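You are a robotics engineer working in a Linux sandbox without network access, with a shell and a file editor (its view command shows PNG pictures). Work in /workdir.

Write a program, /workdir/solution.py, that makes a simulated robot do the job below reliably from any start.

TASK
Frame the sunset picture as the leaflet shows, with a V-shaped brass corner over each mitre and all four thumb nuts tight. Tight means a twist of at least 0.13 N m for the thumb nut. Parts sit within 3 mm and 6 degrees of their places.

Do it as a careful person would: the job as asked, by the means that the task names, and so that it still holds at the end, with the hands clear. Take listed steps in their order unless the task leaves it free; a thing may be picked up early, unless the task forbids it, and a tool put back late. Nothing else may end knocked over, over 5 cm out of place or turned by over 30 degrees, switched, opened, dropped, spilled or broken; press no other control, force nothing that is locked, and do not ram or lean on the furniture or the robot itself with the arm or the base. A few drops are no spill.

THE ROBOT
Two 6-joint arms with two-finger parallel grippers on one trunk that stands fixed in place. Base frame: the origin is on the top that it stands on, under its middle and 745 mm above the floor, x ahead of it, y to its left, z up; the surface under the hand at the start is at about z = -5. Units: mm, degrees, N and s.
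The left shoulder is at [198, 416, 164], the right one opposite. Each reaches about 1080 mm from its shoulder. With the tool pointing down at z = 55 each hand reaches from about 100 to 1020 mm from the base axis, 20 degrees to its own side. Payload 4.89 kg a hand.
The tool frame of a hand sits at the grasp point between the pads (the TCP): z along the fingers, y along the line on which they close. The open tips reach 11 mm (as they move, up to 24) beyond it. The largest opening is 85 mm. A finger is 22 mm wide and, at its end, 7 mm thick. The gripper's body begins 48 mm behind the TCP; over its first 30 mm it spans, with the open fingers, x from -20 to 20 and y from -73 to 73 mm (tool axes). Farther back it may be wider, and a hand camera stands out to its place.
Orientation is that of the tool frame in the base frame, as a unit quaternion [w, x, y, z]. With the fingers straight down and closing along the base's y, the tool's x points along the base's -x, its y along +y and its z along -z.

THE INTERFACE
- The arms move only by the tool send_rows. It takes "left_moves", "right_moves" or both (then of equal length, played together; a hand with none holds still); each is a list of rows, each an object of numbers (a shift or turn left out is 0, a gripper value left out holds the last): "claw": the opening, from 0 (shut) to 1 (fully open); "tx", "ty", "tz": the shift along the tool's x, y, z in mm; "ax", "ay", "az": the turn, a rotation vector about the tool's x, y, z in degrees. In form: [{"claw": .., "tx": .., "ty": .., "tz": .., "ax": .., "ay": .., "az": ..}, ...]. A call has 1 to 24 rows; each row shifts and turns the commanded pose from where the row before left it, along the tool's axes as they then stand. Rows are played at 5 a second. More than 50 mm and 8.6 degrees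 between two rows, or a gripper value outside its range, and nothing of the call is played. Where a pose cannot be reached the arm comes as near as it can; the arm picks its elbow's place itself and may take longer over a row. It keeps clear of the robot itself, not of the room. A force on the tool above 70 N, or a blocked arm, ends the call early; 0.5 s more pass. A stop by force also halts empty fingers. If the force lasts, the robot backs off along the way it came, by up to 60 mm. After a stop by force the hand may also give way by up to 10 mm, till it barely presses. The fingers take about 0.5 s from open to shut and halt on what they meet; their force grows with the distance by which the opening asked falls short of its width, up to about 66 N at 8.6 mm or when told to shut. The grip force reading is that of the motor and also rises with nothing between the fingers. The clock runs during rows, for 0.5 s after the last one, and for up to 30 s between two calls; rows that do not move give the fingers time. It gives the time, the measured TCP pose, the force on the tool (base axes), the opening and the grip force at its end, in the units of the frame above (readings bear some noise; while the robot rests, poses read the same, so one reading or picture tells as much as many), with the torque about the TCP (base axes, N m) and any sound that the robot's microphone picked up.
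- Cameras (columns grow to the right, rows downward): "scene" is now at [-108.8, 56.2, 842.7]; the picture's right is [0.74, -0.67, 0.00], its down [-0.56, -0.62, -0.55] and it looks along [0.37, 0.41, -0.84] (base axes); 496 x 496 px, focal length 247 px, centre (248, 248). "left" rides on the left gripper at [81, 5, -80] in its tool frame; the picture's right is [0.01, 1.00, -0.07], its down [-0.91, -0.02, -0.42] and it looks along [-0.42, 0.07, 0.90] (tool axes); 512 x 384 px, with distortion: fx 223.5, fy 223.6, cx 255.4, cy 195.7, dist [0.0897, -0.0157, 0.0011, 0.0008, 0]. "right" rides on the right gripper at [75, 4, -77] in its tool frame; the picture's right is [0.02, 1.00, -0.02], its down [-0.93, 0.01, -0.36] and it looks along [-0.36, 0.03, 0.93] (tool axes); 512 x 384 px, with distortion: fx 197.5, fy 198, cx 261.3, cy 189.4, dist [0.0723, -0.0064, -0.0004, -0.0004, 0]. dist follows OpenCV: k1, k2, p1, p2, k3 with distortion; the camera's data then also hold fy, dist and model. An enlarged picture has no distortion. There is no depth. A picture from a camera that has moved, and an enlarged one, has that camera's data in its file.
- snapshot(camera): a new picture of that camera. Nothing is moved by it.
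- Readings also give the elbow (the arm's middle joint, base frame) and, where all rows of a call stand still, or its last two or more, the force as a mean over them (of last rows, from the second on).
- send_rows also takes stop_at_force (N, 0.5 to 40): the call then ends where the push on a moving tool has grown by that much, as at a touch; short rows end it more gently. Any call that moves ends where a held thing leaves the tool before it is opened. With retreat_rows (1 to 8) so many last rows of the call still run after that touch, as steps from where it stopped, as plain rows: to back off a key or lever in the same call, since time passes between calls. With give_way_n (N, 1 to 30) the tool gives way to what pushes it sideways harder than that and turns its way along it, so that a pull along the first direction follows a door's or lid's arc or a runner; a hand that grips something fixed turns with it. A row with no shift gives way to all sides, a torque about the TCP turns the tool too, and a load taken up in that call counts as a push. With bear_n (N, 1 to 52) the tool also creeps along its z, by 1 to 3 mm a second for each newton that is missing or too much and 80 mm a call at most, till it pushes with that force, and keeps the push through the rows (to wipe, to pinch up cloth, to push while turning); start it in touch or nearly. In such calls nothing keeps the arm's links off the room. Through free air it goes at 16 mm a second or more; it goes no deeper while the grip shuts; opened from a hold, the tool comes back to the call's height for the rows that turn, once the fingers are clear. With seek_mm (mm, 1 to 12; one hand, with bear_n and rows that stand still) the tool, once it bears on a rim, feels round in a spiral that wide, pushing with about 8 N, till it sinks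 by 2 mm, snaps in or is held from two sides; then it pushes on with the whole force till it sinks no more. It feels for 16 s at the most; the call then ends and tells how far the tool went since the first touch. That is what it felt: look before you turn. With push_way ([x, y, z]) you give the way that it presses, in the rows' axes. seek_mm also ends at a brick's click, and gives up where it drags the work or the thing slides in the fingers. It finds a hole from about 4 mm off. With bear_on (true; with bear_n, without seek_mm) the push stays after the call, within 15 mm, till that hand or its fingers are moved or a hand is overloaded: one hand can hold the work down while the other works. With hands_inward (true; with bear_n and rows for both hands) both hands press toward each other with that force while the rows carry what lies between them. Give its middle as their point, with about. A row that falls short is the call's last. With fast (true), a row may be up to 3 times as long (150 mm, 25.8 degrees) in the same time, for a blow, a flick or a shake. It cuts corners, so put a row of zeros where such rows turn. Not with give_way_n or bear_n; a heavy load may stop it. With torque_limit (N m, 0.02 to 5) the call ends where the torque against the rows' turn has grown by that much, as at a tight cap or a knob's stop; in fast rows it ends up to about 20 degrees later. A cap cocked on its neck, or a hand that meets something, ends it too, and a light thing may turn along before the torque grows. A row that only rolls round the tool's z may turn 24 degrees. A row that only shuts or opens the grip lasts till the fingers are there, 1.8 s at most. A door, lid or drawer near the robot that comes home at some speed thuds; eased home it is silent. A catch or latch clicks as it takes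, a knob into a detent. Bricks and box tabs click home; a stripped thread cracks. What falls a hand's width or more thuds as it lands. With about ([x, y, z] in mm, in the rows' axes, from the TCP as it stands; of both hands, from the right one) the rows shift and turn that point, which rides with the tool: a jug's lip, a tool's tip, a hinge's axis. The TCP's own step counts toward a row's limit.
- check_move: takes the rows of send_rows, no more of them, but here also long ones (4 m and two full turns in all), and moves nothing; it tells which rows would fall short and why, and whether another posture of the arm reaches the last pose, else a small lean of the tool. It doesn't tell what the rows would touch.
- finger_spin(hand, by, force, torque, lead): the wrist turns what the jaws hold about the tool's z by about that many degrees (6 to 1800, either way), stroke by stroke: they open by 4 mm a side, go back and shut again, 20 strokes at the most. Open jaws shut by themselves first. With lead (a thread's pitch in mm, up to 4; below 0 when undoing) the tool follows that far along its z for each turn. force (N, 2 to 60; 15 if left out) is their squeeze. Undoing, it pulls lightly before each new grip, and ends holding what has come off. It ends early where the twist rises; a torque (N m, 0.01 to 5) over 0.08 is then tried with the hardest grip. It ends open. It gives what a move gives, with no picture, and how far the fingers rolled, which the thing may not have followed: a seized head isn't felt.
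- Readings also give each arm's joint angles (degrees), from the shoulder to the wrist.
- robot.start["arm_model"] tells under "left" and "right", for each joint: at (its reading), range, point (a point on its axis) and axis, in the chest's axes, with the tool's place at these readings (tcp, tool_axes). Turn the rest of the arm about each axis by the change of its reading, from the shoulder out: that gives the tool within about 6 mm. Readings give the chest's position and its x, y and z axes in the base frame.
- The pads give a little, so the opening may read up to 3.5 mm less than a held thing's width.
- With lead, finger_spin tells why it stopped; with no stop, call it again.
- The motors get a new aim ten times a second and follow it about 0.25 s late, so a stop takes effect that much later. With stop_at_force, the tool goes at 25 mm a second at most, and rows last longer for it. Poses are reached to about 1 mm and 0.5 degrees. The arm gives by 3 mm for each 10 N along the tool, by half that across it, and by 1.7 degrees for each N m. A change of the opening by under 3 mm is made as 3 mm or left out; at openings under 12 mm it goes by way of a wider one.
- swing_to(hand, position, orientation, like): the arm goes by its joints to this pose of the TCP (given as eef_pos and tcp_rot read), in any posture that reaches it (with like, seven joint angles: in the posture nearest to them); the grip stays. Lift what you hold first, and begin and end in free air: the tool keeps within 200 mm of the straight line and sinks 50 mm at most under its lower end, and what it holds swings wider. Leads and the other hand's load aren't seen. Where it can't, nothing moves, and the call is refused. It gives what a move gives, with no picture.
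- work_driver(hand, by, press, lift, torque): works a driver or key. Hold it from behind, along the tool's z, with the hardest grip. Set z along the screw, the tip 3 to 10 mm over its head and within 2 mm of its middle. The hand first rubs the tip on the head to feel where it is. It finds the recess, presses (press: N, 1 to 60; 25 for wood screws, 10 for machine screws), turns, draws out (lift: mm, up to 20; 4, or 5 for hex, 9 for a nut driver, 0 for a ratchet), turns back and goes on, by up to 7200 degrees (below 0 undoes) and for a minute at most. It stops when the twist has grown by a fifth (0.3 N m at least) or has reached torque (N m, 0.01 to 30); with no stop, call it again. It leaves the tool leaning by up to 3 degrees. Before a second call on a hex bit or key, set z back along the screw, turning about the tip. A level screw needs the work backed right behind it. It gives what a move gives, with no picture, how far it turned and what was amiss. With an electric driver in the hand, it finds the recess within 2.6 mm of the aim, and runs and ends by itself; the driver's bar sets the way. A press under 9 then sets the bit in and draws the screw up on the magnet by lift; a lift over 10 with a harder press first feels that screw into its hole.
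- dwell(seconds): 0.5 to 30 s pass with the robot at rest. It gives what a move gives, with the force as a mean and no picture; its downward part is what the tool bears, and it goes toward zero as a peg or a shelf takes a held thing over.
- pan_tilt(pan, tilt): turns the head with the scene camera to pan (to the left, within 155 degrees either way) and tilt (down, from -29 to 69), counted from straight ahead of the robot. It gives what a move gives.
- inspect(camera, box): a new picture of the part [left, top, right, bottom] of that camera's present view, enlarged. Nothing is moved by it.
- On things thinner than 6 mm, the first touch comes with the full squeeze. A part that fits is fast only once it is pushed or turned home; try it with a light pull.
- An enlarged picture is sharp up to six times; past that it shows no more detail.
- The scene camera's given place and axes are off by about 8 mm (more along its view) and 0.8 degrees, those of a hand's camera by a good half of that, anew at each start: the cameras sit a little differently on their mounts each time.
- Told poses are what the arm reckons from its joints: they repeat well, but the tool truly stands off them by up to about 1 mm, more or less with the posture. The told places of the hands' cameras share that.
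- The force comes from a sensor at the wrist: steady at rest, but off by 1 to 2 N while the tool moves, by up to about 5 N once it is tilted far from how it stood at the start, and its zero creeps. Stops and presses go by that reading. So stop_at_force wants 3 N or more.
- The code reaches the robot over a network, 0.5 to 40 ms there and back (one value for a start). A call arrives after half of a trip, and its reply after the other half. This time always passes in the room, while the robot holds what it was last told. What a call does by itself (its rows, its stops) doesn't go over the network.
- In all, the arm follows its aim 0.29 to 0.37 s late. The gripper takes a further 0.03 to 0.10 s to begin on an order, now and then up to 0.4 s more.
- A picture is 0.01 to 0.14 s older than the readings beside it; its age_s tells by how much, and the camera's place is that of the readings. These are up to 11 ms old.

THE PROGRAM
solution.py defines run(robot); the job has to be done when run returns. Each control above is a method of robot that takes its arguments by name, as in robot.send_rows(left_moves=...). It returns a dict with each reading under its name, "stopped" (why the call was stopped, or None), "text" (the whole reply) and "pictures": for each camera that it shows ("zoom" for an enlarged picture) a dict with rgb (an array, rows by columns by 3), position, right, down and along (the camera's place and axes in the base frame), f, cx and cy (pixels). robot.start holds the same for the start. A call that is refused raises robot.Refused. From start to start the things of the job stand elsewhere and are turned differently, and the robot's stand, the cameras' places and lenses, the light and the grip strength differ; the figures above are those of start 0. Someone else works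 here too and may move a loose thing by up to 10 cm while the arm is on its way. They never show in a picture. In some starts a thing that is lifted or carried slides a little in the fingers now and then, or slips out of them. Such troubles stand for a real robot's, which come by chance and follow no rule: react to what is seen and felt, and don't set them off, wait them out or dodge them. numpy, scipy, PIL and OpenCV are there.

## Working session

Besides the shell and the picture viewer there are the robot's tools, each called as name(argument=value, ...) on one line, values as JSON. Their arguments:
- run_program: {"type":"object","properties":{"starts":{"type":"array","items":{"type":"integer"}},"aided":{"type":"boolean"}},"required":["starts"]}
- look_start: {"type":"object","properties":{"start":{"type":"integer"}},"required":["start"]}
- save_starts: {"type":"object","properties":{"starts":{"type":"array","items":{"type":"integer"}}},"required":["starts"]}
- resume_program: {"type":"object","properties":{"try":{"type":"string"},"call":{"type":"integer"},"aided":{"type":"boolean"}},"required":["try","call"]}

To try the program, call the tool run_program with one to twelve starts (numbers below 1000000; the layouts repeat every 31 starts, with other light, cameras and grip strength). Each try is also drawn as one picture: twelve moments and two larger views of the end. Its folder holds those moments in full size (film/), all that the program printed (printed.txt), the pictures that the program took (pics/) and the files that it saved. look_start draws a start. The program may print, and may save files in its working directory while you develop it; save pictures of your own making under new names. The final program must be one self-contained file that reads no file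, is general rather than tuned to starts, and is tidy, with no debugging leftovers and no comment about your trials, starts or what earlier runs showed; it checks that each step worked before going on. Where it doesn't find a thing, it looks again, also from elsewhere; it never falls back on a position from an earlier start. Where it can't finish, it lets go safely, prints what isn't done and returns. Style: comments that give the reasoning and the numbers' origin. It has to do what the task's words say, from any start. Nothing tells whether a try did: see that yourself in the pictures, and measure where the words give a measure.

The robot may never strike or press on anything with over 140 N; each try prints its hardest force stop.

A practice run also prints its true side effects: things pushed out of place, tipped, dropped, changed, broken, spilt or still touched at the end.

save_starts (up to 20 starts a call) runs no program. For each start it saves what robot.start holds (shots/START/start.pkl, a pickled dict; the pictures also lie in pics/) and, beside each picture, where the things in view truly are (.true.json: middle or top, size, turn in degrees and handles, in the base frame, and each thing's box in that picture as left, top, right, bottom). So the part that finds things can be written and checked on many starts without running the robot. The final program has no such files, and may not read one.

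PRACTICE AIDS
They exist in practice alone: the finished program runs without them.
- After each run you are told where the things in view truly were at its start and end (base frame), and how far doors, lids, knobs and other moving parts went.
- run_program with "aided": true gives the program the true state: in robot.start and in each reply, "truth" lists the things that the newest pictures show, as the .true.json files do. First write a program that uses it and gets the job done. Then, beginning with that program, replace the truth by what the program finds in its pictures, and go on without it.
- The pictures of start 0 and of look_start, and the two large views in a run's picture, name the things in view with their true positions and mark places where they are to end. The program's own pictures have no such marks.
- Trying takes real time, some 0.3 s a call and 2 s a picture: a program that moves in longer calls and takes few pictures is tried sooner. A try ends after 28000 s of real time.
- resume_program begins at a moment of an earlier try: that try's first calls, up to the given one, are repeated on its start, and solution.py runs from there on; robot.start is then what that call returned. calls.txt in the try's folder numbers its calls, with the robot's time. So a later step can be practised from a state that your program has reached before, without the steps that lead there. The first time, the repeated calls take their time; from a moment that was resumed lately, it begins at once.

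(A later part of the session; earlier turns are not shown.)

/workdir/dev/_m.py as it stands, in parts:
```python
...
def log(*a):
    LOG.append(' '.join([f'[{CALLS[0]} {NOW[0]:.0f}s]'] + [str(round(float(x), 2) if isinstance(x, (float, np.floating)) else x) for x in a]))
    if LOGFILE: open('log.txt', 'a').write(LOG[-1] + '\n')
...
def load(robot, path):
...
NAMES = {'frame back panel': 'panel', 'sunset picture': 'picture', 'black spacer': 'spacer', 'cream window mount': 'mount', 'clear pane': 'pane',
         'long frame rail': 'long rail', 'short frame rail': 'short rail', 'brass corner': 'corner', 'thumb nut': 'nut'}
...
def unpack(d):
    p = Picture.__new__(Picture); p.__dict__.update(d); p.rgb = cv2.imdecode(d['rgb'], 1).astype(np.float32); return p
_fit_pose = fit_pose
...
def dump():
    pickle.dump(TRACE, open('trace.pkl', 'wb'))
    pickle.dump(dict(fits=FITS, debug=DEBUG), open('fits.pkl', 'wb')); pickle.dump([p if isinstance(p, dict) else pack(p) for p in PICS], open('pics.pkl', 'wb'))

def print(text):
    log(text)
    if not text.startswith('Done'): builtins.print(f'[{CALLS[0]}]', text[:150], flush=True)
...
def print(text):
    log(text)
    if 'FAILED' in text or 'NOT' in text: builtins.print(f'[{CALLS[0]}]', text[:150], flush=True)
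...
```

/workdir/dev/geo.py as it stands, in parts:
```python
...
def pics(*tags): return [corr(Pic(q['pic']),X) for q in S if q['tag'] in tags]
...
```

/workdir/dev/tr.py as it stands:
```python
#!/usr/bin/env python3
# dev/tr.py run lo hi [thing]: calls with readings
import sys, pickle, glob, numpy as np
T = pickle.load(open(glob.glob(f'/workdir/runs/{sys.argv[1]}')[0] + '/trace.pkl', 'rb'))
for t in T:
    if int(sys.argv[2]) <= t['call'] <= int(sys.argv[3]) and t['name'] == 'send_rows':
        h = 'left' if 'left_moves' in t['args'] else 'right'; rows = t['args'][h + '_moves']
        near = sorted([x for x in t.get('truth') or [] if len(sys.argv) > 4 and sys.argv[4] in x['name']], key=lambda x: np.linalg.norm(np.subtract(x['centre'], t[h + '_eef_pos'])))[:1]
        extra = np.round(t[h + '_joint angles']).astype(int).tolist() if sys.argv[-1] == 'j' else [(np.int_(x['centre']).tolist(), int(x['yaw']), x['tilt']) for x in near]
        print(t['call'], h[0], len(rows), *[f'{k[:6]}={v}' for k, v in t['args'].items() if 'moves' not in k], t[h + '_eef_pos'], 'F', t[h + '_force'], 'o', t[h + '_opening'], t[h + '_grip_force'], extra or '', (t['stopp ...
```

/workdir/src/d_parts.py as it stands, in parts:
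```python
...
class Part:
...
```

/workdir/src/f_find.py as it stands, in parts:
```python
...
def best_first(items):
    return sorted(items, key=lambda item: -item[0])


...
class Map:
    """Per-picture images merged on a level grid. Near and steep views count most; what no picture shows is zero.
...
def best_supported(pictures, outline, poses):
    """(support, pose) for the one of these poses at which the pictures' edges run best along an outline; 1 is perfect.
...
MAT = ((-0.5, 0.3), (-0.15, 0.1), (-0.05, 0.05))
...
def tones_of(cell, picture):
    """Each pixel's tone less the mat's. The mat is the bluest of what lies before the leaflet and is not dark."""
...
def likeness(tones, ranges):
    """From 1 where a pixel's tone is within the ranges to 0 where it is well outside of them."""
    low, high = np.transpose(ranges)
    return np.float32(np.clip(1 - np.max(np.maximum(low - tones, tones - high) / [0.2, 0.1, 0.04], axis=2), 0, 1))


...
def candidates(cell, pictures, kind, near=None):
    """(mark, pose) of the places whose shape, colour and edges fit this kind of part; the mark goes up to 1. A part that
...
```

```bash
cd /workdir && for n in 331 332 333 334 335 336 337 338 339 340; do echo "== $n"; grep -E "DROPPED|Trouble|fallen|scoop|plans|foot short|Done: the p" runs/044_start$n/log.txt | cut -c1-150; done
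```

```text
== 331
[96 180s] plans [(17, 1, (), -1), (17, -1, (), -1), (15, 1, (), 1)] 11
[101 194s] DROPPED picture [282.6 286.  250.9 -86.4   0.1]
[101 194s] Trouble with the picture: dropped.
[108 201s] fallen picture [465.9 571.5  -1.7  90.4  10.2] 0.53
[114 217s] fallen picture [486.4 603.8  10.1  97.4   5.5] 0.37
[114 217s] Trouble with the picture: the picture is not in sight.
[121 244s] fallen picture [355.5 253.3  -7.4   3.5   5.2] 0.61
[127 262s] fallen picture [373.9 279.9  11.7  89.9  13.8] 0.54
[127 262s] Trouble with the picture: the picture is not in sight.
[134 287s] fallen picture [219.  296.1  24.7  87.9  17.6] 0.94
[140 301s] fallen picture [219.7 296.3  23.9  87.5  17.2] 0.98
[140 301s] plans [(4, 1, (20,), -1), (4, -1, (20,), -1), (2, 1, (20,), 1)] 16
[143 325s] scoop left -1 20 52.98 16.51
[156 350s] foot short 0.28
[167 374s] Done: the picture.
[248 500s] plans [(17, 1, (), -1), (17, -1, (), -1), (17, 1, (), -1)] 22
[259 522s] foot short 0.19
[270 546s] Done: the pane.
== 332
[94 172s] plans [(11, 1, (), -1), (10, 1, (), -1), (9, 1, (), 1)] 6
[99 187s] DROPPED picture [322.5 492.8 356.7  -9.2  13.7]
[99 187s] Trouble with the picture: dropped.
[106 198s] fallen picture [381.8 310.5  -3.7   4.2   3.7] 0.59
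[112 217s] fallen picture [381.6 303.8   0.4   3.3   3.2] 0.47
[118 244s] plans [(15, 1, (), -1), (13, 1, (), 1), (12, 1, (), -1)] 6
[131 275s] foot short 0.78
[142 298s] Done: the picture.
[221 426s] plans [(16, 1, (), -1), (16, -1, (), -1), (14, 1, (), 1)] 12
[229 446s] DROPPED pane [357.3 298.3 232.  -86.6   0.3]
[229 446s] Trouble with the pane: dropped.
[236 453s] fallen pane [439.6 370.5   1.8 113.7   0.9] 0.69
[242 468s] fallen pane [439.5 370.3   2.5 113.8   0.4] 0.75
[242 468s] plans [] 0
[242 468s] Trouble with the pane: the pane cannot be brought to the panel.
[249 490s] fallen pane [439.8 369.5   2.1 113.7   0.5] 0.77
[255 506s] fallen pane [439.8 369.7   2.5 113.8   0.4] 0.82
[255 506s] plans [] 0
[255 506s] Trouble with the pane: the pane cannot be brought to the panel.
[264 540s] fallen pane [439.6 369.9   2.2 113.8   0.2] 0.71
[270 563s] fallen pane [439.7 369.8   2.2 113.7   0.1] 0.77
[270 563s] plans [] 0
[270 563s] Trouble with the pane: the pane cannot be brought to the panel.
[277 585s] fallen pane [439.6 370.    2.8 113.7   0.3] 0.68
[283 601s] fallen pane [439.7 370.1   2.9 113.8   0.2] 0.75
[283 601s] plans [] 0
[283 601s] Trouble with the pane: the pane cannot be brought to the panel.
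[290 624s] fallen pane [439.4 370.6   2.7 113.9   1.5] 0.64
[296 639s] fallen pane [439.6 370.3   3.  113.8   0.5] 0.72
[296 639s] plans [] 0
[296 639s] Trouble with the pane: the pane cannot be brought to the panel.
[303 660s] fallen pane [440.  370.    2.3 113.8   0.7] 0.62
[309 675s] fallen pane [439.5 369.7   2.7 113.9   0.5] 0.69
[309 675s] plans [] 0
[309 675s] Trouble with the pane: the pane cannot be brought to the panel.
== 333
[93 169s] plans [(17, 1, (), -1), (17, -1, (), -1), (17, 1, (), -1)] 14
[99 192s] Trouble with the picture: the left arm: stopped in row 18 (left hand): the held thing left the tool; the commanded pose is now the measured 
[106 200s] fallen picture [320.5  36.6  40.3  95.2   5. ] 0.71
[112 216s] fallen picture [320.1  37.1  39.7  94.9   4.5] 0.8
[112 216s] plans [(2, 1, (40,), -1), (2, 1, (40,), -1), (1, -1, (50,), -1)] 44
[115 241s] scoop left 1 40 46.47 17.1
[126 262s] foot short 18.29
[137 279s] foot short 17.84
[148 301s] Trouble with the picture: the picture does not lie flat on the panel.
[155 310s] fallen picture [323.5  83.8  36.5  91.3  11.5] 0.6
[161 326s] fallen picture [323.5  83.8  36.4  91.3  11.6] 0.7
[161 326s] Trouble with the picture: the picture is not in sight.
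[169 359s] fallen picture [323.7  83.2  36.6  91.3  11.5] 0.39
[175 382s] fallen picture [323.7  83.9  36.3  91.2  11.6] 0.66
[175 382s] Trouble with the picture: the picture is not in sight.
[182 407s] fallen picture [323.7  83.8  36.2  91.4  11.4] 0.66
[188 424s] fallen picture [323.8  83.9  36.3  91.3  11.7] 0.74
[188 424s] plans [(7, 1, (20,), -1), (7, 1, (20,), -1), (5, 1, (20,), 1)] 48
[191 450s] scoop left 1 20 59.96 16.74
[209 477s] foot short 4.41
[220 501s] Done: the picture.
[310 631s] plans [(17, -1, (), -1), (17, 1, (), -1), (17, 1, (), -1)] 34
[316 647s] DROPPED pane [413.2  77.1 219.  -91.9   0.2]
[316 647s] Trouble with the pane: dropped.
[323 654s] fallen pane [350.6  98.9  41.1  86.9  12.4] 0.65
[329 669s] fallen pane [350.7 103.5  34.8  86.7   8.2] 0.71
[329 669s] plans [(4, 1, (30,), -1), (4, -1, (30,), -1), (2, 1, (30,), 1)] 104
[332 690s] scoop left 1 30 53.25 16.6
[344 714s] foot short -4.34
[355 738s] Done: the pane.
== 334
[94 178s] plans [(17, 1, (), -1), (17, -1, (), -1), (15, 1, (), 1)] 12
[99 194s] DROPPED picture [238.4 144.  236.4 -85.6   0.3]
[99 194s] Trouble with the picture: dropped.
[106 201s] fallen picture [238.9 232.8  42.2 110.7  14.6] 0.81
[112 216s] fallen picture [238.6 233.2  42.2 110.7  14.6] 0.99
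[112 216s] plans [(10, -1, (20,), -1), (10, 1, (20,), -1), (8, -1, (20,), 1)] 19
[116 246s] scoop left -1 20 71.0 16.69
[126 263s] foot short 5.93
[137 284s] Trouble with the picture: the picture does not lie flat on the panel.
[144 297s] fallen picture [306.9 166.9  32.   97.3  10.1] 0.65
[150 315s] fallen picture [306.9 166.9  32.   97.3  10.2] 0.76
[150 315s] plans [(3, 1, (30,), -1), (3, -1, (30,), -1), (3, 1, (30,), -1)] 27
[153 341s] scoop left -1 30 50.15 16.03
[166 364s] foot short -4.92
[177 388s] Done: the picture.
[254 503s] plans [(17, 1, (), -1), (17, -1, (), -1), (17, -1, (), -1)] 28
[260 520s] DROPPED pane [237.9 144.3 238.1 -85.2   0.2]
[260 520s] Trouble with the pane: dropped.
[267 527s] fallen pane [308.9 184.4  42.3  97.9   6.5] 0.63
[273 542s] fallen pane [308.6 185.3  41.6  97.5   7.6] 0.74
[273 542s] plans [(4, 1, (30,), -1), (4, -1, (30,), -1), (4, 1, (30,), -1)] 49
[276 568s] scoop left 1 30 53.46 16.33
[287 588s] foot short -1.22
[298 612s] Done: the pane.
== 335
[95 171s] plans [(17, -1, (), -1), (15, -1, (), 1), (12, -1, (), -1)] 6
[101 191s] DROPPED picture [ 314.1  137.7  364.2 -174.3    0.4]
[101 191s] Trouble with the picture: dropped.
[108 196s] fallen picture [366.4 130.7  30.8   7.9  15. ] 0.69
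[114 212s] fallen picture [366.8 130.5  31.1   7.6  15.6] 0.77
[114 212s] plans [(9, -1, (20,), -1), (7, -1, (20,), 1), (6, -1, (30,), -1)] 38
[117 237s] scoop left -1 20 66.26 16.4
[127 255s] foot short 4.1
[138 278s] Done: the picture.
[229 402s] plans [(17, 1, (), -1), (17, -1, (), -1), (15, 1, (), 1)] 14
[234 417s] DROPPED pane [165.5 -19.9 225.2 -92.9   0. ]
[234 417s] Trouble with the pane: dropped.
[241 425s] fallen pane [229.1 -13.6  21.5  87.    3.4] 0.6
[247 439s] fallen pane [229.5 -15.2  22.3  86.9   2.4] 0.53
[247 439s] plans [(-7, 1, (50,), -1), (-7, -1, (50,), -1), (-7, 1, (50,), -1)] 16
[250 460s] scoop left 1 50 37.49 7.65
[268 498s] foot short -12.13
[280 517s] foot short -11.75
[284 522s] Trouble with the pane: the foot of the pane does not get to its place.
[295 541s] fallen pane [  81.4 -138.7   28.8   74.    22.6] 0.79
[302 560s] fallen pane [  80.2 -138.1   28.3   74.2   23. ] 0.7
[302 560s] plans [(2, 1, (20,), -1), (2, 1, (20,), -1), (2, -1, (20,), -1)] 64
[309 599s] scoop right 1 20 47.32 16.61
[320 620s] Trouble with the pane: the back panel is not where it was.
[336 659s] fallen pane [  80.3 -147.4   29.8   73.4   14.9] 0.86
[342 680s] fallen pane [  80.1 -147.5   30.7   73.5   15.1] 0.88
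[342 680s] plans [(8, -1, (20,), -1), (8, -1, (20,), -1), (8, 1, (20,), -1)] 48
[347 708s] scoop right -1 20 63.62 -1.17
[347 708s] Trouble with the pane: there is no room for a finger under the pane.
[360 730s] fallen pane [  80.3 -146.7   30.2   73.8   13.9] 0.82
[366 748s] fallen pane [  79.9 -147.7   31.    73.8   15.3] 0.84
[366 748s] plans [(8, -1, (20,), -1), (8, -1, (20,), -1), (8, 1, (20,), -1)] 48
[369 768s] scoop left 1 20 63.63 -0.27
[369 768s] Trouble with the pane: there is no room for a finger under the pane.
[378 781s] fallen pane [  80.  -147.7   31.1   73.7   15.3] 0.9
[385 799s] fallen pane [  79.7 -147.8   31.3   73.7   15.4] 0.91
[385 799s] plans [(8, -1, (20,), -1), (8, -1, (20,), -1), (8, 1, (20,), -1)] 48
[388 818s] scoop left 1 20 63.42 2.38
[388 818s] Trouble with the pane: there is no room for a finger under the pane.
[397 831s] fallen pane [  79.7 -148.    30.4   73.5   15.5] 0.86
[404 853s] fallen pane [  79.7 -148.1   30.9   73.5   15.2] 0.89
[404 853s] plans [(8, -1, (20,), -1), (8, -1, (20,), -1), (8, 1, (20,), -1)] 48
[410 881s] scoop right 1 20 63.49 2.36
[410 881s] Trouble with the pane: there is no room for a finger under the pane.
== 336
[95 192s] plans [(17, 1, (), -1), (17, -1, (), -1), (15, 1, (), 1)] 12
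[100 206s] DROPPED picture [415.9 509.7 215.6 -14.4   0.1]
[100 206s] Trouble with the picture: dropped.
[107 213s] fallen picture [447.  349.1   7.6  86.7   7.9] 0.5
[113 230s] fallen picture [445.7 349.5   8.   85.3   7.9] 0.48
[119 253s] plans [(17, 1, (), -1), (17, -1, (), -1), (15, -1, (), 1)] 12
[132 281s] foot short -0.33
[143 305s] Done: the picture.
[222 425s] plans [(17, 1, (), -1), (17, -1, (), -1), (17, -1, (), -1)] 24
[227 436s] DROPPED pane [277.8 245.5 216.6 177.5   0.3]
[227 436s] Trouble with the pane: dropped.
[234 442s] fallen pane [396.7 284.9  19.9   6.6  16.8] 0.8
[240 455s] fallen pane [396.5 285.   20.1   6.7  16.8] 0.86
[240 455s] plans [(4, 1, (20,), -1), (4, -1, (20,), -1), (4, 1, (20,), -1)] 64
[243 475s] scoop left 1 20 53.39 16.75
[254 493s] foot short -0.92
[265 517s] Done: the pane.
== 337
[97 183s] plans [(17, -1, (), -1), (17, 1, (), -1), (15, -1, (), 1)] 16
[106 204s] DROPPED picture [331.3 191.2 218.2  87.7  17.7]
[106 204s] Trouble with the picture: dropped.
[113 212s] fallen picture [348.1 114.5  32.9  80.8   8.2] 0.74
[119 228s] fallen picture [348.3 114.3  32.5  80.8   8.3] 0.79
[119 228s] plans [(1, -1, (40,), -1), (1, -1, (40,), -1), (-1, -1, (40,), 1)] 10
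[122 253s] scoop left -1 40 47.48 15.79
[125 262s] Trouble with the picture: the fingers missed the picture.
[135 276s] fallen picture [316.7 123.7  10.4  87.4   3.6] 0.45
[141 292s] fallen picture [494.2 402.5  11.3  90.7   0.1] 0.67
[141 292s] Trouble with the picture: the picture is not in sight.
[149 326s] fallen picture [361.8 121.9  29.4  87.1  20.5] 0.59
[155 348s] fallen picture [484.7 402.   37.8  86.4  13.2] 0.57
[155 348s] Trouble with the picture: the picture is not in sight.
[162 373s] fallen picture [336.8 125.5  -4.1  87.    1.9] 0.41
[168 390s] fallen picture [522.5 375.2  13.1   0.3   1.4] 0.77
[168 390s] plans [(4, 1, (30,), -1), (2, 1, (30,), 1), (-1, 1, (40,), -1)] 12
[171 415s] scoop left 1 40 51.08 8.9
[174 425s] Trouble with the picture: the fingers missed the picture.
[183 434s] fallen picture [338.8 119.9  30.1  87.3   8. ] 0.78
[189 452s] fallen picture [338.6 119.7  29.5  87.4   8.2] 0.79
[189 452s] plans [] 0
[189 452s] Trouble with the picture: the picture cannot be brought to the panel.
[196 476s] fallen picture [338.5 119.7  29.1  87.4   8.1] 0.73
[202 491s] fallen picture [338.7 119.8  29.1  87.4   8.2] 0.8
[202 491s] plans [] 0
[202 491s] Trouble with the picture: the picture cannot be brought to the panel.
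== 338
[97 188s] plans [(16, 1, (), -1), (15, 1, (), 1), (11, -1, (), 1)] 8
[109 211s] foot short 0.76
[120 235s] Done: the picture.
[198 354s] plans [(16, 1, (), -1), (16, 1, (), -1), (15, 1, (), 1)] 16
[203 366s] DROPPED pane [428.  665.5 219.8 -13.6   0.2]
[203 366s] Trouble with the pane: dropped.
[210 373s] fallen pane [566.5 605.3  -4.1  85.8   3.8] 0.51
[216 386s] fallen pane [705.4 538.2   5.1  84.7   3.6] 0.4
[219 396s] plans [(16, 1, (), -1), (16, 1, (), -1), (15, 1, (), 1)] 16
[231 419s] foot short 3.08
[242 442s] Trouble with the pane: the pane does not lie flat on the panel.
[249 453s] fallen pane [203.6 250.5  32.3 165.8   7.9] 0.73
[255 467s] fallen pane [203.5 250.8  31.9 166.1   7.1] 0.77
[255 467s] plans [(2, 1, (30,), -1), (0, 1, (30,), -1), (0, 1, (30,), 1)] 28
[259 494s] scoop left 1 30 60.11 4.93
[263 503s] Trouble with the pane: the left arm: stopped in row 5 (left hand): the held thing left the tool; the commanded pose is now the measured one
[272 516s] fallen pane [188.7 167.5  37.1 161.6  14.3] 0.92
[278 529s] fallen pane [188.6 167.3  36.9 161.7  14.6] 0.93
[278 529s] plans [(5, 1, (20,), -1), (3, 1, (20,), 1), (3, -1, (20,), 1)] 42
[281 553s] scoop left 1 20 55.96 16.61
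[298 580s] foot short -2.26
[309 605s] Done: the pane.
== 339
[92 168s] plans [(17, -1, (), -1), (17, 1, (), -1), (15, -1, (), 1)] 8
[97 185s] DROPPED picture [413.3 328.5 351.2 -98.9   0.1]
[97 185s] Trouble with the picture: dropped.
[104 191s] fallen picture [556.7 236.6   9.9 153.8   5.6] 0.81
[110 208s] fallen picture [557.  236.4   8.9 154.    5.7] 0.89
[110 208s] plans [(2, 1, (30,), -1), (0, 1, (40,), -1), (0, 1, (30,), 1)] 6
[113 232s] scoop left 1 30 61.07 14.31
[124 252s] foot short 5.32
[135 276s] Done: the picture.
[213 397s] plans [(17, -1, (), -1), (17, 1, (), -1), (17, -1, (), -1)] 20
[218 414s] DROPPED pane [ 409.5  277.   219.5 -167.5    0.4]
[218 414s] Trouble with the pane: dropped.
[225 420s] fallen pane [520.9 250.7   7.3  42.8   4.6] 0.84
[231 436s] fallen pane [520.9 250.7   6.7  42.7   5.1] 0.84
[231 436s] plans [] 0
[231 436s] Trouble with the pane: the pane cannot be brought to the panel.
[238 456s] fallen pane [520.5 251.2   6.1  42.6   5.4] 0.88
[244 471s] fallen pane [520.4 251.    6.5  42.6   5.1] 0.88
[244 471s] plans [] 0
[244 471s] Trouble with the pane: the pane cannot be brought to the panel.
[252 504s] fallen pane [520.7 251.1   7.2  42.5   5.4] 0.81
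[258 524s] fallen pane [520.7 251.    7.   42.7   5.1] 0.85
[258 524s] plans [] 0
[258 524s] Trouble with the pane: the pane cannot be brought to the panel.
[265 548s] fallen pane [520.4 250.9   5.4  42.5   5.2] 0.81
[271 563s] fallen pane [520.5 250.6   6.5  42.7   5. ] 0.83
[271 563s] plans [] 0
[271 563s] Trouble with the pane: the pane cannot be brought to the panel.
[278 584s] fallen pane [521.1 250.8   6.4  42.6   5. ] 0.8
[284 598s] fallen pane [520.9 250.8   6.9  42.6   5. ] 0.85
[284 598s] plans [] 0
[284 598s] Trouble with the pane: the pane cannot be brought to the panel.
[291 619s] fallen pane [521.1 250.9   6.6  42.6   5.6] 0.83
[297 632s] fallen pane [521.  250.8   6.8  42.6   5.3] 0.85
[297 632s] plans [] 0
[297 632s] Trouble with the pane: the pane cannot be brought to the panel.
== 340
[93 160s] plans [(16, 1, (), -1), (16, 1, (), -1), (14, 1, (), 1)] 12
[107 192s] foot short 0.3
[118 215s] Done: the picture.
[198 326s] plans [(17, -1, (), -1), (17, 1, (), -1), (17, 1, (), -1)] 20
[202 337s] DROPPED pane [321.7 442.6 198.4   6.7   0.2]
[202 337s] Trouble with the pane: dropped.
[212 351s] fallen pane [442.1 456.6  -6.3   6.9   2.1] 0.59
[219 373s] fallen pane [442.4 456.8  -6.9   6.9   1.7] 0.57
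[219 373s] plans [] 0
[219 373s] Trouble with the pane: the pane cannot be brought to the panel.
[227 402s] fallen pane [467.2 434.   -2.2  96.4   2.6] 0.5
[233 416s] fallen pane [441.  455.8  -4.    6.6   0.3] 0.54
[233 416s] plans [] 0
[233 416s] Trouble with the pane: the pane cannot be brought to the panel.
[240 439s] fallen pane [440.8 455.9  -3.7   6.6   1.2] 0.52
[246 452s] fallen pane [440.9 456.7  -5.    6.4   0.4] 0.51
[246 452s] plans [] 0
[246 452s] Trouble with the pane: the pane cannot be brought to the panel.
[253 477s] fallen pane [440.8 455.2   3.    7.3   4.9] 0.53
[259 493s] fallen pane [440.8 456.4  -4.1   6.6   0.5] 0.54
[259 493s] plans [] 0
[259 493s] Trouble with the pane: the pane cannot be brought to the panel.
[266 517s] fallen pane [441.4 456.5  -5.9   6.8   1.2] 0.56
[272 532s] fallen pane [441.3 456.5  -5.6   6.7   1.1] 0.53
[272 532s] plans [] 0
[272 532s] Trouble with the pane: the pane cannot be brought to the panel.
[279 557s] fallen pane [440.8 456.4  -5.7   6.6   1.1] 0.52
[285 572s] fallen pane [467.3 434.5  -2.3  96.3   1.4] 0.54
[285 572s] plans [] 0
[285 572s] Trouble with the pane: the pane cannot be brought to the panel.
```

```bash
cd /workdir && cat dev/mm.py dev/off.py; python3 dev/mm.py 044 331:114,127 333:161 337:119,122,141,168,189 335:247,280 332:242 339:231
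```

```text
#!/usr/bin/env python3
# dev/mm.py RUN start:call start:call ... [-c cols -s scale]: montage across tries -> dev/m.png
import sys, pickle, cv2, numpy as np, glob
a = sys.argv[1:]; cols, sc = 3, 0.8
if '-c' in a: i = a.index('-c'); cols = int(a[i+1]); del a[i:i+2]
if '-s' in a: i = a.index('-s'); sc = float(a[i+1]); del a[i:i+2]
ims, last = [], None
for item in a[1:]:
    s, calls = item.split(':')
    pics = pickle.load(open(glob.glob(f'/workdir/runs/{a[0]}_start{s}')[0] + '/pics.pkl', 'rb'))
    for c in calls.split(','):
        p = min(pics, key=lambda p: abs(p['call'] - int(c)))
        im = cv2.imdecode(p['rgb'], 1)[..., ::-1].copy(); im = cv2.resize(im, (int(512*sc), int(384*sc)), interpolation=cv2.INTER_AREA)
        cv2.putText(im, f"{s}:{p['call']}", (3, 14), 0, .5, (0, 255, 255), 1); ims.append(im)
cols = min(cols, len(ims))
while len(ims) % cols: ims.append(ims[0]*0)
cv2.imwrite('/workdir/dev/m.png', np.vstack([np.hstack(ims[i:i+cols]) for i in range(0, len(ims), cols)]))
# offline helpers: from dev.off import *
import sys,os,pickle,glob,json
exec(''.join(open(f).read() for f in sorted(glob.glob('/workdir/src/[a-y]_*.py'))))
exec(open('/workdir/dev/devlib.py').read())
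from PIL import Image,ImageDraw
def draw(picture,outline=None,points=None,k=1,col=(255,0,255)):
    im=np.clip(picture.rgb,0,255).astype(np.uint8).copy()
    if k!=1: im=cv2.resize(im,None,fx=k,fy=k,interpolation=cv2.INTER_CUBIC)
    for pts,c in ((outline.points if outline is not None else None,col),(points,(0,255,0))):
        if pts is None: continue
        px,d=picture.project(np.asarray(pts,float))
        for p in px[d>5]: cv2.circle(im,tuple(np.round(((p+.5)*k-.5)*8).astype(int)),4,c,-1,cv2.LINE_AA,3)
    return im
def sheet(ims,out='/workdir/dev/m.png',c=3):
    h=max(i.shape[0] for i in ims);w=max(i.shape[1] for i in ims);r=(len(ims)+c-1)//c
    M=np.zeros((h*r,w*min(c,len(ims)),3),np.uint8)
    for k,i in enumerate(ims): M[k//c*h:k//c*h+i.shape[0],k%c*w:k%c*w+i.shape[1]]=i if i.ndim==3 else i[...,None]
    Image.fromarray(M).save(out)
def rectify(picture,frame,xr,yr,step=0.5):
    xs,ys=np.meshgrid(np.arange(*xr,step),np.arange(*yr,step)[::-1])
    px,d=picture.project(apply(frame,np.stack([xs,ys,0*xs],-1)))
    im=picture.colours(px); im[(px<0).any(-1)|(px>picture.size-1).any(-1)]=0
    return np.clip(im,0,255).astype(np.uint8)
```

View /workdir/dev/m.png

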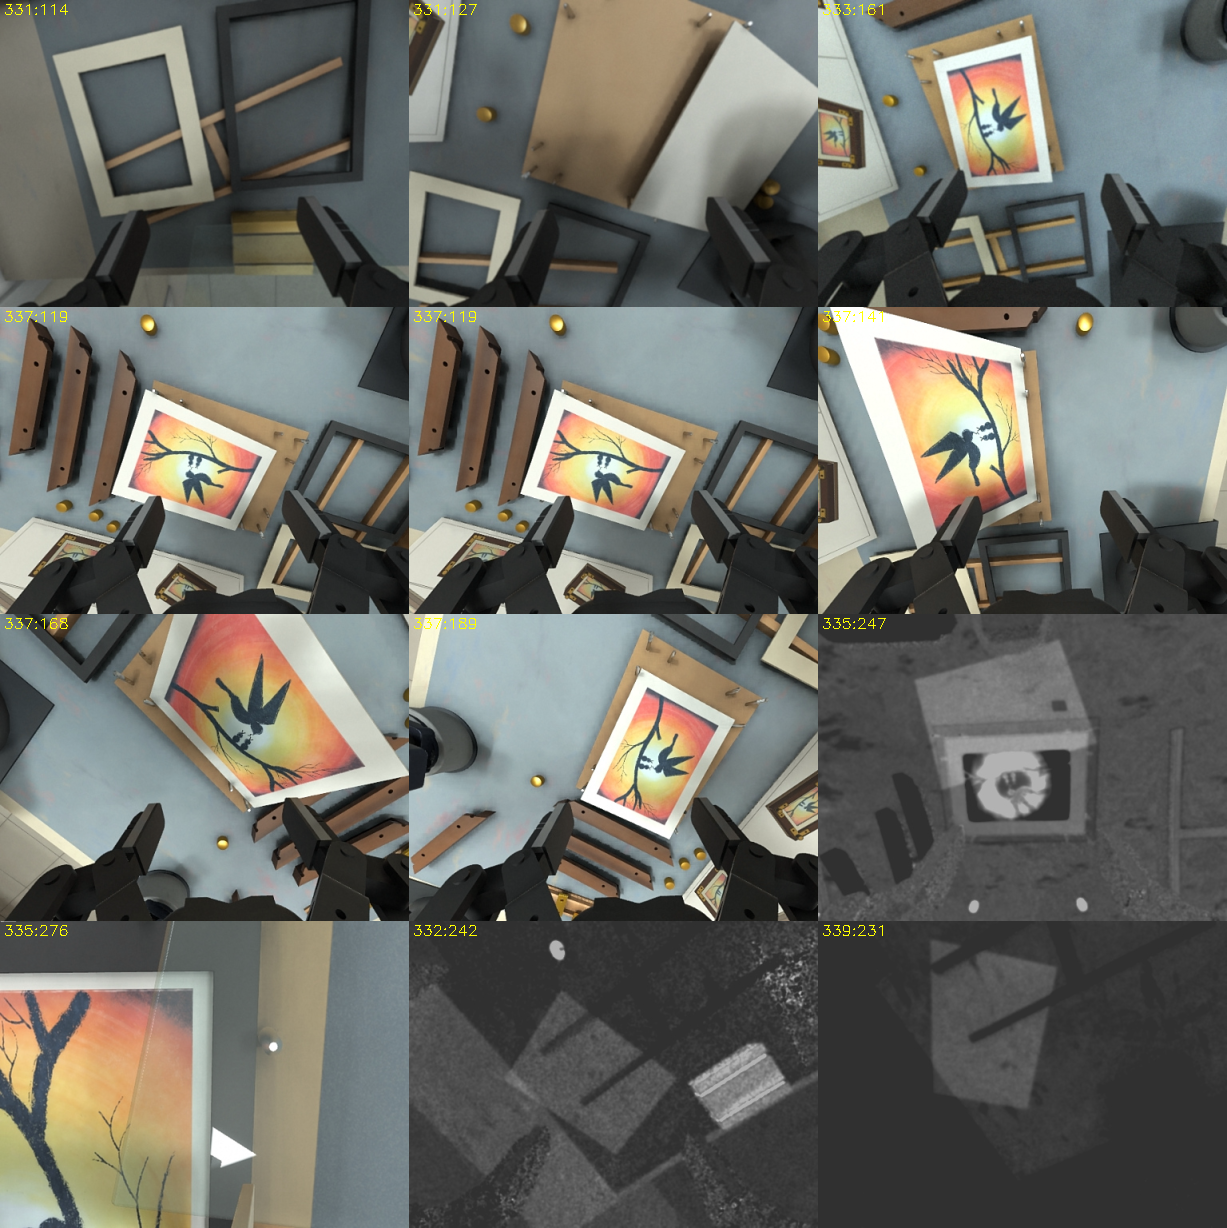

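```bash
cd /workdir && cat > dev/t54.py <<'E'
# test set of fallen sheets from runs: python3 dev/t54.py RUN...
exec(open('dev/off.py').read())
import re
S = []
for r in sys.argv[1:]:
  for run in sorted(glob.glob(f'runs/{r}_start*')):
    L = [l for l in open(run + '/log.txt') if '] fallen' in l]; pics = pickle.load(open(run + '/pics.pkl', 'rb')); trace = pickle.load(open(run + '/trace.pkl', 'rb')); last = None
    for a, b in zip(L[::2], L[1::2]):
        ca, cb = (int(re.match(r'\[(\d+)', l)[1]) for l in (a, b)); kind = b.split()[3]
        far = [p for p in pics if p['call'] <= ca][-2:]; near = [p for p in pics if ca < p['call'] <= cb]
        ts = [t for c in trace if ca - 7 <= c['call'] <= cb for t in c.get('truth') or [] if NAMES.get(t['name']) == kind]
        if not ts: print(run, cb, 'no truth'); continue
        t = ts[-1]; got = np.array(re.findall(r'-?\d+\.\d*', b.split(kind)[1]), float)
        new = last is None or np.linalg.norm(np.subtract(t['centre'], last)) > 2; last = t['centre']
        print(run[-3:], cb, kind, t['centre'], t['yaw'], t['tilt'], 'err', (got[:3] - t['centre']).round(0), got[5], '' if new else 'again')
        if new or np.linalg.norm(got[:3] - t['centre']) > 8: S.append(dict(run=run, call=cb, kind=kind, far=far, near=near, truth=t))
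pickle.dump(S, open('dev/sheets.pkl', 'wb'))
E
python3 dev/t54.py 044; python3 dev/tr.py 044_start337 120 126 picture
```

```text
331 114 picture [280.0, 288.0, 88.0] -90.0 90 err [206. 316. -78.] 0.37 
331 127 picture [219.0, 296.0, 25.0] -92.0 163 err [155. -16. -13.] 0.54 
331 140 picture [219.0, 296.0, 25.0] -92.0 163 err [ 1.  0. -1.] 0.98 again
332 112 picture [260.0, 512.0, 75.0] 6.0 90 err [ 122. -208.  -75.] 0.47 
332 242 pane [440.0, 370.0, 5.0] -67.0 0 err [-0.  0. -2.] 0.75 
332 255 pane [440.0, 370.0, 5.0] -67.0 0 err [-0. -0. -2.] 0.82 again
332 270 pane [440.0, 370.0, 5.0] -67.0 0 err [-0. -0. -3.] 0.77 again
332 283 pane [440.0, 370.0, 5.0] -67.0 0 err [-0.  0. -2.] 0.75 again
332 296 pane [440.0, 370.0, 5.0] -67.0 0 err [-0.  0. -2.] 0.72 again
332 309 pane [440.0, 370.0, 5.0] -67.0 0 err [-0. -0. -2.] 0.69 again
333 112 picture [319.0, 55.0, 40.0] 95.0 5 err [  1. -18.  -0.] 0.8 
333 161 picture [324.0, 84.0, 37.0] 91.0 12 err [-0. -0. -1.] 0.7 
333 175 picture [324.0, 84.0, 37.0] 91.0 12 err [-0. -0. -1.] 0.66 again
333 188 picture [324.0, 84.0, 37.0] 91.0 12 err [-0. -0. -1.] 0.74 again
333 329 pane [351.0, 104.0, 39.0] -94.0 173 err [-0. -0. -4.] 0.71 
334 112 picture [238.0, 233.0, 43.0] -69.0 165 err [ 1.  0. -1.] 0.99 
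334 150 picture [306.0, 167.0, 33.0] -82.0 10 err [ 1. -0. -1.] 0.76 
334 273 pane [308.0, 185.0, 44.0] -82.0 7 err [ 1.  0. -2.] 0.74 
335 114 picture [367.0, 130.0, 32.0] 7.0 165 err [-0.  0. -1.] 0.77 
335 247 pane [125.0, -22.0, 37.0] 101.0 19 err [104.   7. -15.] 0.53 
335 302 pane [80.0, -138.0, 30.0] 73.0 23 err [ 0. -0. -2.] 0.7 
335 342 pane [79.0, -149.0, 34.0] 73.0 15 err [ 1.  2. -3.] 0.88 
335 366 pane [79.0, -149.0, 34.0] 73.0 15 err [ 1.  1. -3.] 0.84 again
335 385 pane [79.0, -149.0, 34.0] 73.0 15 err [ 1.  1. -3.] 0.91 again
335 404 pane [79.0, -149.0, 34.0] 73.0 15 err [ 1.  1. -3.] 0.89 again
336 113 picture [395.0, 527.0, 74.0] -6.0 90 err [  51. -178.  -66.] 0.48 
336 240 pane [396.0, 286.0, 22.0] 7.0 163 err [ 0. -1. -2.] 0.86 
337 119 picture [348.0, 114.0, 33.0] -99.0 8 err [ 0.  0. -0.] 0.79 
337 141 picture [318.0, 120.0, 70.0] -93.0 42 err [176. 282. -59.] 0.67 
337 155 picture [318.0, 120.0, 70.0] -93.0 42 err [167. 282. -32.] 0.57 again
337 168 picture [318.0, 120.0, 70.0] -93.0 42 err [204. 255. -57.] 0.77 again
337 189 picture [338.0, 119.0, 30.0] -93.0 8 err [ 1.  1. -0.] 0.79 
337 202 picture [338.0, 119.0, 30.0] -93.0 8 err [ 1.  1. -1.] 0.8 again
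338 216 pane [462.0, 682.0, 74.0] -6.0 90 err [ 243. -144.  -69.] 0.4 
338 255 pane [204.0, 251.0, 33.0] 166.0 7 err [-0. -0. -1.] 0.77 
338 278 pane [189.0, 168.0, 38.0] 162.0 15 err [-0. -1. -1.] 0.93 
339 110 picture [557.0, 236.0, 10.0] -26.0 174 err [ 0.  0. -1.] 0.89 
339 231 pane [520.0, 250.0, 9.0] 43.0 175 err [ 1.  1. -2.] 0.84 
339 244 pane [520.0, 250.0, 9.0] 43.0 175 err [ 0.  1. -2.] 0.88 again
339 258 pane [520.0, 250.0, 9.0] 43.0 175 err [ 1.  1. -2.] 0.85 again
339 271 pane [520.0, 250.0, 9.0] 43.0 175 err [ 0.  1. -2.] 0.83 again
339 284 pane [520.0, 250.0, 9.0] 43.0 175 err [ 1.  1. -2.] 0.85 again
339 297 pane [520.0, 250.0, 9.0] 43.0 175 err [ 1.  1. -2.] 0.85 again
340 219 pane [284.0, 439.0, 78.0] 7.0 90 err [158.  18. -85.] 0.57 
340 233 pane [284.0, 439.0, 78.0] 7.0 90 err [157.  17. -82.] 0.54 again
340 246 pane [284.0, 439.0, 78.0] 7.0 90 err [157.  18. -83.] 0.51 again
340 259 pane [284.0, 439.0, 78.0] 7.0 90 err [157.  17. -82.] 0.54 again
340 272 pane [284.0, 439.0, 78.0] 7.0 90 err [157.  18. -84.] 0.53 again
340 285 pane [284.0, 439.0, 78.0] 7.0 90 err [183.  -4. -80.] 0.54 again
120 l 16 [451.2, 154.0, 112.4] F [-0.8, -0.4, -0.1] o 50.1 0.0 [([348, 114, 33], -99, 8)] 
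121 l 2 [450.7, 154.4, 72.9] F [-0.1, -0.3, 0.1] o 50.1 0.0 [([348, 114, 33], -99, 8)] 
122 l 11 stop_a=3 [427.5, 155.2, 50.7] F [0.8, 0.7, 2.0] o 50.1 0.1 [([348, 114, 33], -99, 8)] 
123 l 24 [409.2, 166.3, 105.7] F [-0.2, -0.4, -0.8] o 50.1 0.3 [([336, 116, 54], -95, 23)] 
124 l 11 [395.4, 171.8, 132.4] F [0.2, 0.2, -0.7] o 50.1 0.1 [([327, 119, 63], -94, 33)] 
125 l 1 [396.1, 171.8, 133.6] F [2.6, 0.0, 1.0] o 6.4 30.3 [([320, 120, 70], -93, 41)] 
126 l 2 [396.0, 171.8, 133.6] F [2.4, 0.3, 1.0] o 6.4 29.8 [([320, 120, 70], -93, 41)] 
```

```bash
cd /workdir && cat > dev/t55.py <<'E'
exec(open('dev/off.py').read())
S = pickle.load(open('dev/sheets.pkl', 'rb'))
for s in S[int(sys.argv[1])::2]:
    kind, t = s['kind'], s['truth']; cell = load(None, s['run'] + ('/state_2.pkl' if kind == 'picture' else '/state_6.pkl')); cell.astray.add(kind)
    part = Part(kind, np.eye(4), cell.scale); out = []
    for pictures in (s['far'], s['far'] + s['near']):
        pictures = [unpack(p) for p in pictures]; res = []
        for mark, pose in candidates(cell, pictures, kind, np.array(t['centre']))[:12]:
            pose, share = _fit_pose(pictures, part.outline, pose, (5,) * 6, (8, 5, 3, 2), tolerance=1.2)
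            face = Map(pictures, [likeness(tones_of(cell, p), MAT) for p in pictures], pose, (70, 45), 5).values.mean()
            sup = best_supported(pictures, part.outline, [pose])[0]
            res.append((share, round(float(mark), 2), round(float(face), 2), round(float(sup), 2), round(np.linalg.norm(pose[:3, 3] - t['centre']))))
        good = best_first([r for r in res if r[-1] < 6])[:1]; bad = best_first([r for r in res if r[-1] >= 6])[:2]
        out.append(' '.join(f'{"+" if r[-1] < 6 else "-"}({r[0]:.2f} m{r[1]} f{r[2]} s{r[3]} e{r[4]})' for r in good + bad))
    print(s['run'][-3:], s['call'], kind, t['tilt'], ' | '.join(out), flush=True)
E
(python3 dev/t55.py 0 > /tmp/a.txt & python3 dev/t55.py 1 > /tmp/b.txt; wait); sort /tmp/a.txt /tmp/b.txt
```

```text
331 114 picture 90 -(1.00 m0.04 f0.61 s0.88 e366) -(0.53 m0.03 f0.03 s0.26 e115) | -(0.56 m0.03 f0.03 s0.27 e118) -(0.52 m0.03 f0.03 s0.26 e115)
331 127 picture 163 -(0.62 m0.04 f0.0 s0.32 e160) -(0.62 m0.04 f0.0 s0.23 e148) | -(0.50 m0.04 f0.0 s0.28 e157) -(0.47 m0.05 f0.0 s0.35 e161)
332 112 picture 90 -(0.88 m0.05 f0.54 s0.47 e208) -(0.87 m0.1 f0.54 s0.47 e208) | -(0.89 m0.18 f0.6 s0.58 e209) -(0.89 m0.09 f0.6 s0.58 e209)
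332 242 pane 0 +(0.68 m0.44 f0.5 s0.64 e3) -(0.48 m0.1 f0.53 s0.3 e198) | +(0.75 m0.11 f0.69 s0.64 e3) -(0.51 m0.14 f0.77 s0.3 e198) -(0.43 m0.08 f0.89 s0.2 e219)
333 112 picture 5 +(0.91 m0.43 f0.08 s0.92 e1) -(0.57 m0.22 f0.09 s0.65 e47) -(0.55 m0.34 f0.09 s0.63 e27) | +(1.00 m0.84 f0.08 s0.93 e1) -(0.82 m0.21 f0.09 s0.72 e18) -(0.58 m0.24 f0.09 s0.5 e23)
333 161 picture 12 +(1.00 m0.78 f0.07 s0.92 e1) -(0.66 m0.3 f0.07 s0.71 e7) -(0.50 m0.24 f0.09 s0.66 e45) | +(1.00 m0.63 f0.08 s0.92 e1) -(0.53 m0.21 f0.09 s0.45 e22) -(0.53 m0.25 f0.09 s0.45 e22)
333 329 pane 173 +(0.73 m0.23 f0.11 s0.5 e5) -(0.59 m0.26 f0.0 s0.64 e27) -(0.59 m0.25 f0.0 s0.64 e27) | +(0.80 m0.32 f0.12 s0.72 e4) -(0.60 m0.23 f0.07 s0.61 e27) -(0.56 m0.27 f0.0 s0.57 e26)
334 112 picture 165 +(0.81 m0.37 f0.29 s0.79 e1) -(1.00 m0.36 f0.74 s0.83 e281) -(1.00 m0.29 f0.74 s0.83 e281) | +(0.98 m0.3 f0.31 s0.83 e1) -(1.00 m0.33 f0.66 s0.84 e281) -(1.00 m0.26 f0.66 s0.84 e281)
334 150 picture 10 +(1.00 m0.75 f0.1 s0.86 e1) -(0.60 m0.29 f0.11 s0.68 e35) | +(1.00 m0.61 f0.1 s0.87 e1) -(0.63 m0.18 f0.11 s0.61 e24) -(0.63 m0.18 f0.11 s0.61 e24)
334 273 pane 7 +(0.63 m0.04 f0.13 s0.63 e2) -(0.53 m0.04 f0.01 s0.49 e21) -(0.52 m0.05 f0.08 s0.59 e9) | +(0.77 m0.13 f0.14 s0.73 e2) -(0.61 m0.08 f0.1 s0.56 e9) -(0.57 m0.11 f0.01 s0.57 e22)
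335 114 picture 165 +(0.69 m0.16 f0.0 s0.56 e1) -(1.00 m0.32 f0.1 s0.85 e59) -(1.00 m0.29 f0.1 s0.85 e59) | +(0.77 m0.19 f0.0 s0.57 e1) -(1.00 m0.27 f0.11 s0.86 e59) -(1.00 m0.25 f0.11 s0.85 e59)
335 247 pane 19 -(0.66 m0.15 f0.0 s0.73 e105) -(0.65 m0.46 f0.0 s0.73 e105) | -(0.60 m0.34 f0.0 s0.73 e106) -(0.59 m0.12 f0.0 s0.74 e106)
335 302 pane 23 +(0.79 m0.12 f0.43 s0.63 e2) -(0.54 m0.08 f0.0 s0.27 e184) -(0.48 m0.08 f0.0 s0.46 e185) | +(0.70 m0.1 f0.38 s0.61 e2) -(0.59 m0.06 f0.29 s0.5 e188) -(0.58 m0.08 f0.29 s0.5 e188)
335 342 pane 15 +(0.85 m0.15 f0.39 s0.61 e5) -(0.48 m0.14 f0.39 s0.41 e31) | +(0.88 m0.21 f0.39 s0.66 e4) -(0.63 m0.11 f0.27 s0.55 e194) -(0.50 m0.12 f0.31 s0.5 e190)
336 113 picture 90 -(1.00 m0.66 f0.82 s0.9 e211) -(1.00 m0.56 f0.82 s0.9 e211) | -(1.00 m0.72 f0.82 s0.9 e212) -(1.00 m0.34 f0.82 s0.9 e212)
336 240 pane 163 +(0.78 m0.12 f0.61 s0.72 e3) -(0.50 m0.08 f0.59 s0.42 e14) | +(0.86 m0.41 f0.66 s0.72 e2) -(0.47 m0.05 f0.66 s0.2 e23) -(0.38 m0.05 f0.65 s0.19 e25)
337 119 picture 8 +(1.00 m0.66 f0.08 s0.87 e0) -(0.53 m0.22 f0.1 s0.52 e18) -(0.50 m0.42 f0.09 s0.55 e22) | +(1.00 m0.61 f0.09 s0.87 e1) -(0.47 m0.23 f0.09 s0.45 e30) -(0.46 m0.41 f0.1 s0.54 e20)
337 141 picture 42 -(1.00 m0.08 f0.44 s0.43 e338) -(0.57 m0.07 f0.06 s0.45 e43) | -(1.00 m0.08 f0.44 s0.43 e338) -(0.99 m0.04 f0.43 s0.41 e336)
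337 155 picture 42 -(1.00 m0.18 f0.64 s0.83 e338) -(1.00 m0.07 f0.64 s0.83 e338) | -(1.00 m0.17 f0.62 s0.84 e338) -(1.00 m0.05 f0.62 s0.84 e338)
337 168 picture 42 -(0.59 m0.07 f0.08 s0.56 e37) -(0.51 m0.06 f0.07 s0.31 e77) | -(1.00 m0.04 f0.29 s0.25 e335) -(0.93 m0.03 f0.3 s0.22 e331)
337 189 picture 8 +(0.99 m0.64 f0.09 s0.86 e1) -(0.76 m0.33 f0.1 s0.57 e10) -(0.73 m0.19 f0.1 s0.62 e22) | +(1.00 m0.54 f0.09 s0.87 e1) -(0.54 m0.4 f0.1 s0.54 e18) -(0.49 m0.27 f0.1 s0.54 e25)
338 216 pane 90 -(0.51 m0.01 f0.92 s0.3 e148) -(0.49 m0.03 f0.92 s0.32 e150) | -(0.42 m0.01 f0.82 s0.17 e272) -(0.38 m0.03 f0.82 s0.17 e272)
338 255 pane 7 +(0.78 m0.19 f0.2 s0.43 e1) -(0.65 m0.16 f0.0 s0.41 e71) -(0.62 m0.16 f0.0 s0.49 e70) | +(0.83 m0.2 f0.18 s0.47 e1) -(0.59 m0.18 f0.0 s0.52 e70) -(0.59 m0.23 f0.0 s0.52 e70)
338 278 pane 15 +(0.91 m0.15 f0.45 s0.5 e1) -(0.58 m0.09 f0.1 s0.39 e95) -(0.58 m0.09 f0.1 s0.39 e95) | +(0.93 m0.13 f0.43 s0.51 e1) -(0.59 m0.06 f0.0 s0.33 e112) -(0.57 m0.06 f0.05 s0.44 e104)
339 110 picture 174 +(0.80 m0.2 f0.41 s0.53 e1) -(0.97 m0.22 f0.84 s0.86 e273) -(0.97 m0.19 f0.84 s0.86 e273) | +(0.88 m0.3 f0.45 s0.58 e1) -(0.97 m0.21 f0.84 s0.85 e273) -(0.97 m0.12 f0.84 s0.85 e273)
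339 231 pane 175 +(0.83 m0.11 f0.45 s0.75 e2) -(0.48 m0.07 f0.44 s0.27 e24) | +(0.84 m0.14 f0.44 s0.75 e3) -(0.48 m0.06 f0.42 s0.22 e22) -(0.45 m0.06 f0.43 s0.28 e18)
340 219 pane 90 -(0.59 m0.04 f0.98 s0.33 e180) -(0.50 m0.02 f1.0 s0.17 e202) | -(0.57 m0.03 f1.0 s0.3 e180) -(0.50 m0.01 f1.0 s0.23 e204)
340 233 pane 90 -(0.52 m0.03 f1.0 s0.31 e178) -(0.52 m0.02 f1.0 s0.24 e200) | -(0.54 m0.02 f1.0 s0.31 e178) -(0.54 m0.01 f1.0 s0.31 e178)
340 246 pane 90 -(0.51 m0.02 f1.0 s0.29 e177) -(0.49 m0.01 f1.0 s0.2 e202) | -(0.51 m0.02 f1.0 s0.26 e178) -(0.50 m0.01 f1.0 s0.24 e201)
340 259 pane 90 -(0.53 m0.02 f1.0 s0.3 e175) -(0.53 m0.02 f1.0 s0.3 e175) | -(0.54 m0.02 f1.0 s0.3 e178) -(0.53 m0.02 f1.0 s0.3 e178)
340 272 pane 90 -(0.55 m0.02 f1.0 s0.28 e179) -(0.50 m0.01 f1.0 s0.2 e202) | -(0.53 m0.02 f1.0 s0.27 e179) -(0.50 m0.02 f1.0 s0.24 e201)
340 285 pane 90 -(0.53 m0.03 f1.0 s0.27 e179) -(0.52 m0.02 f1.0 s0.21 e200) | -(0.54 m0.03 f1.0 s0.24 e200) -(0.54 m0.03 f1.0 s0.24 e200)
```

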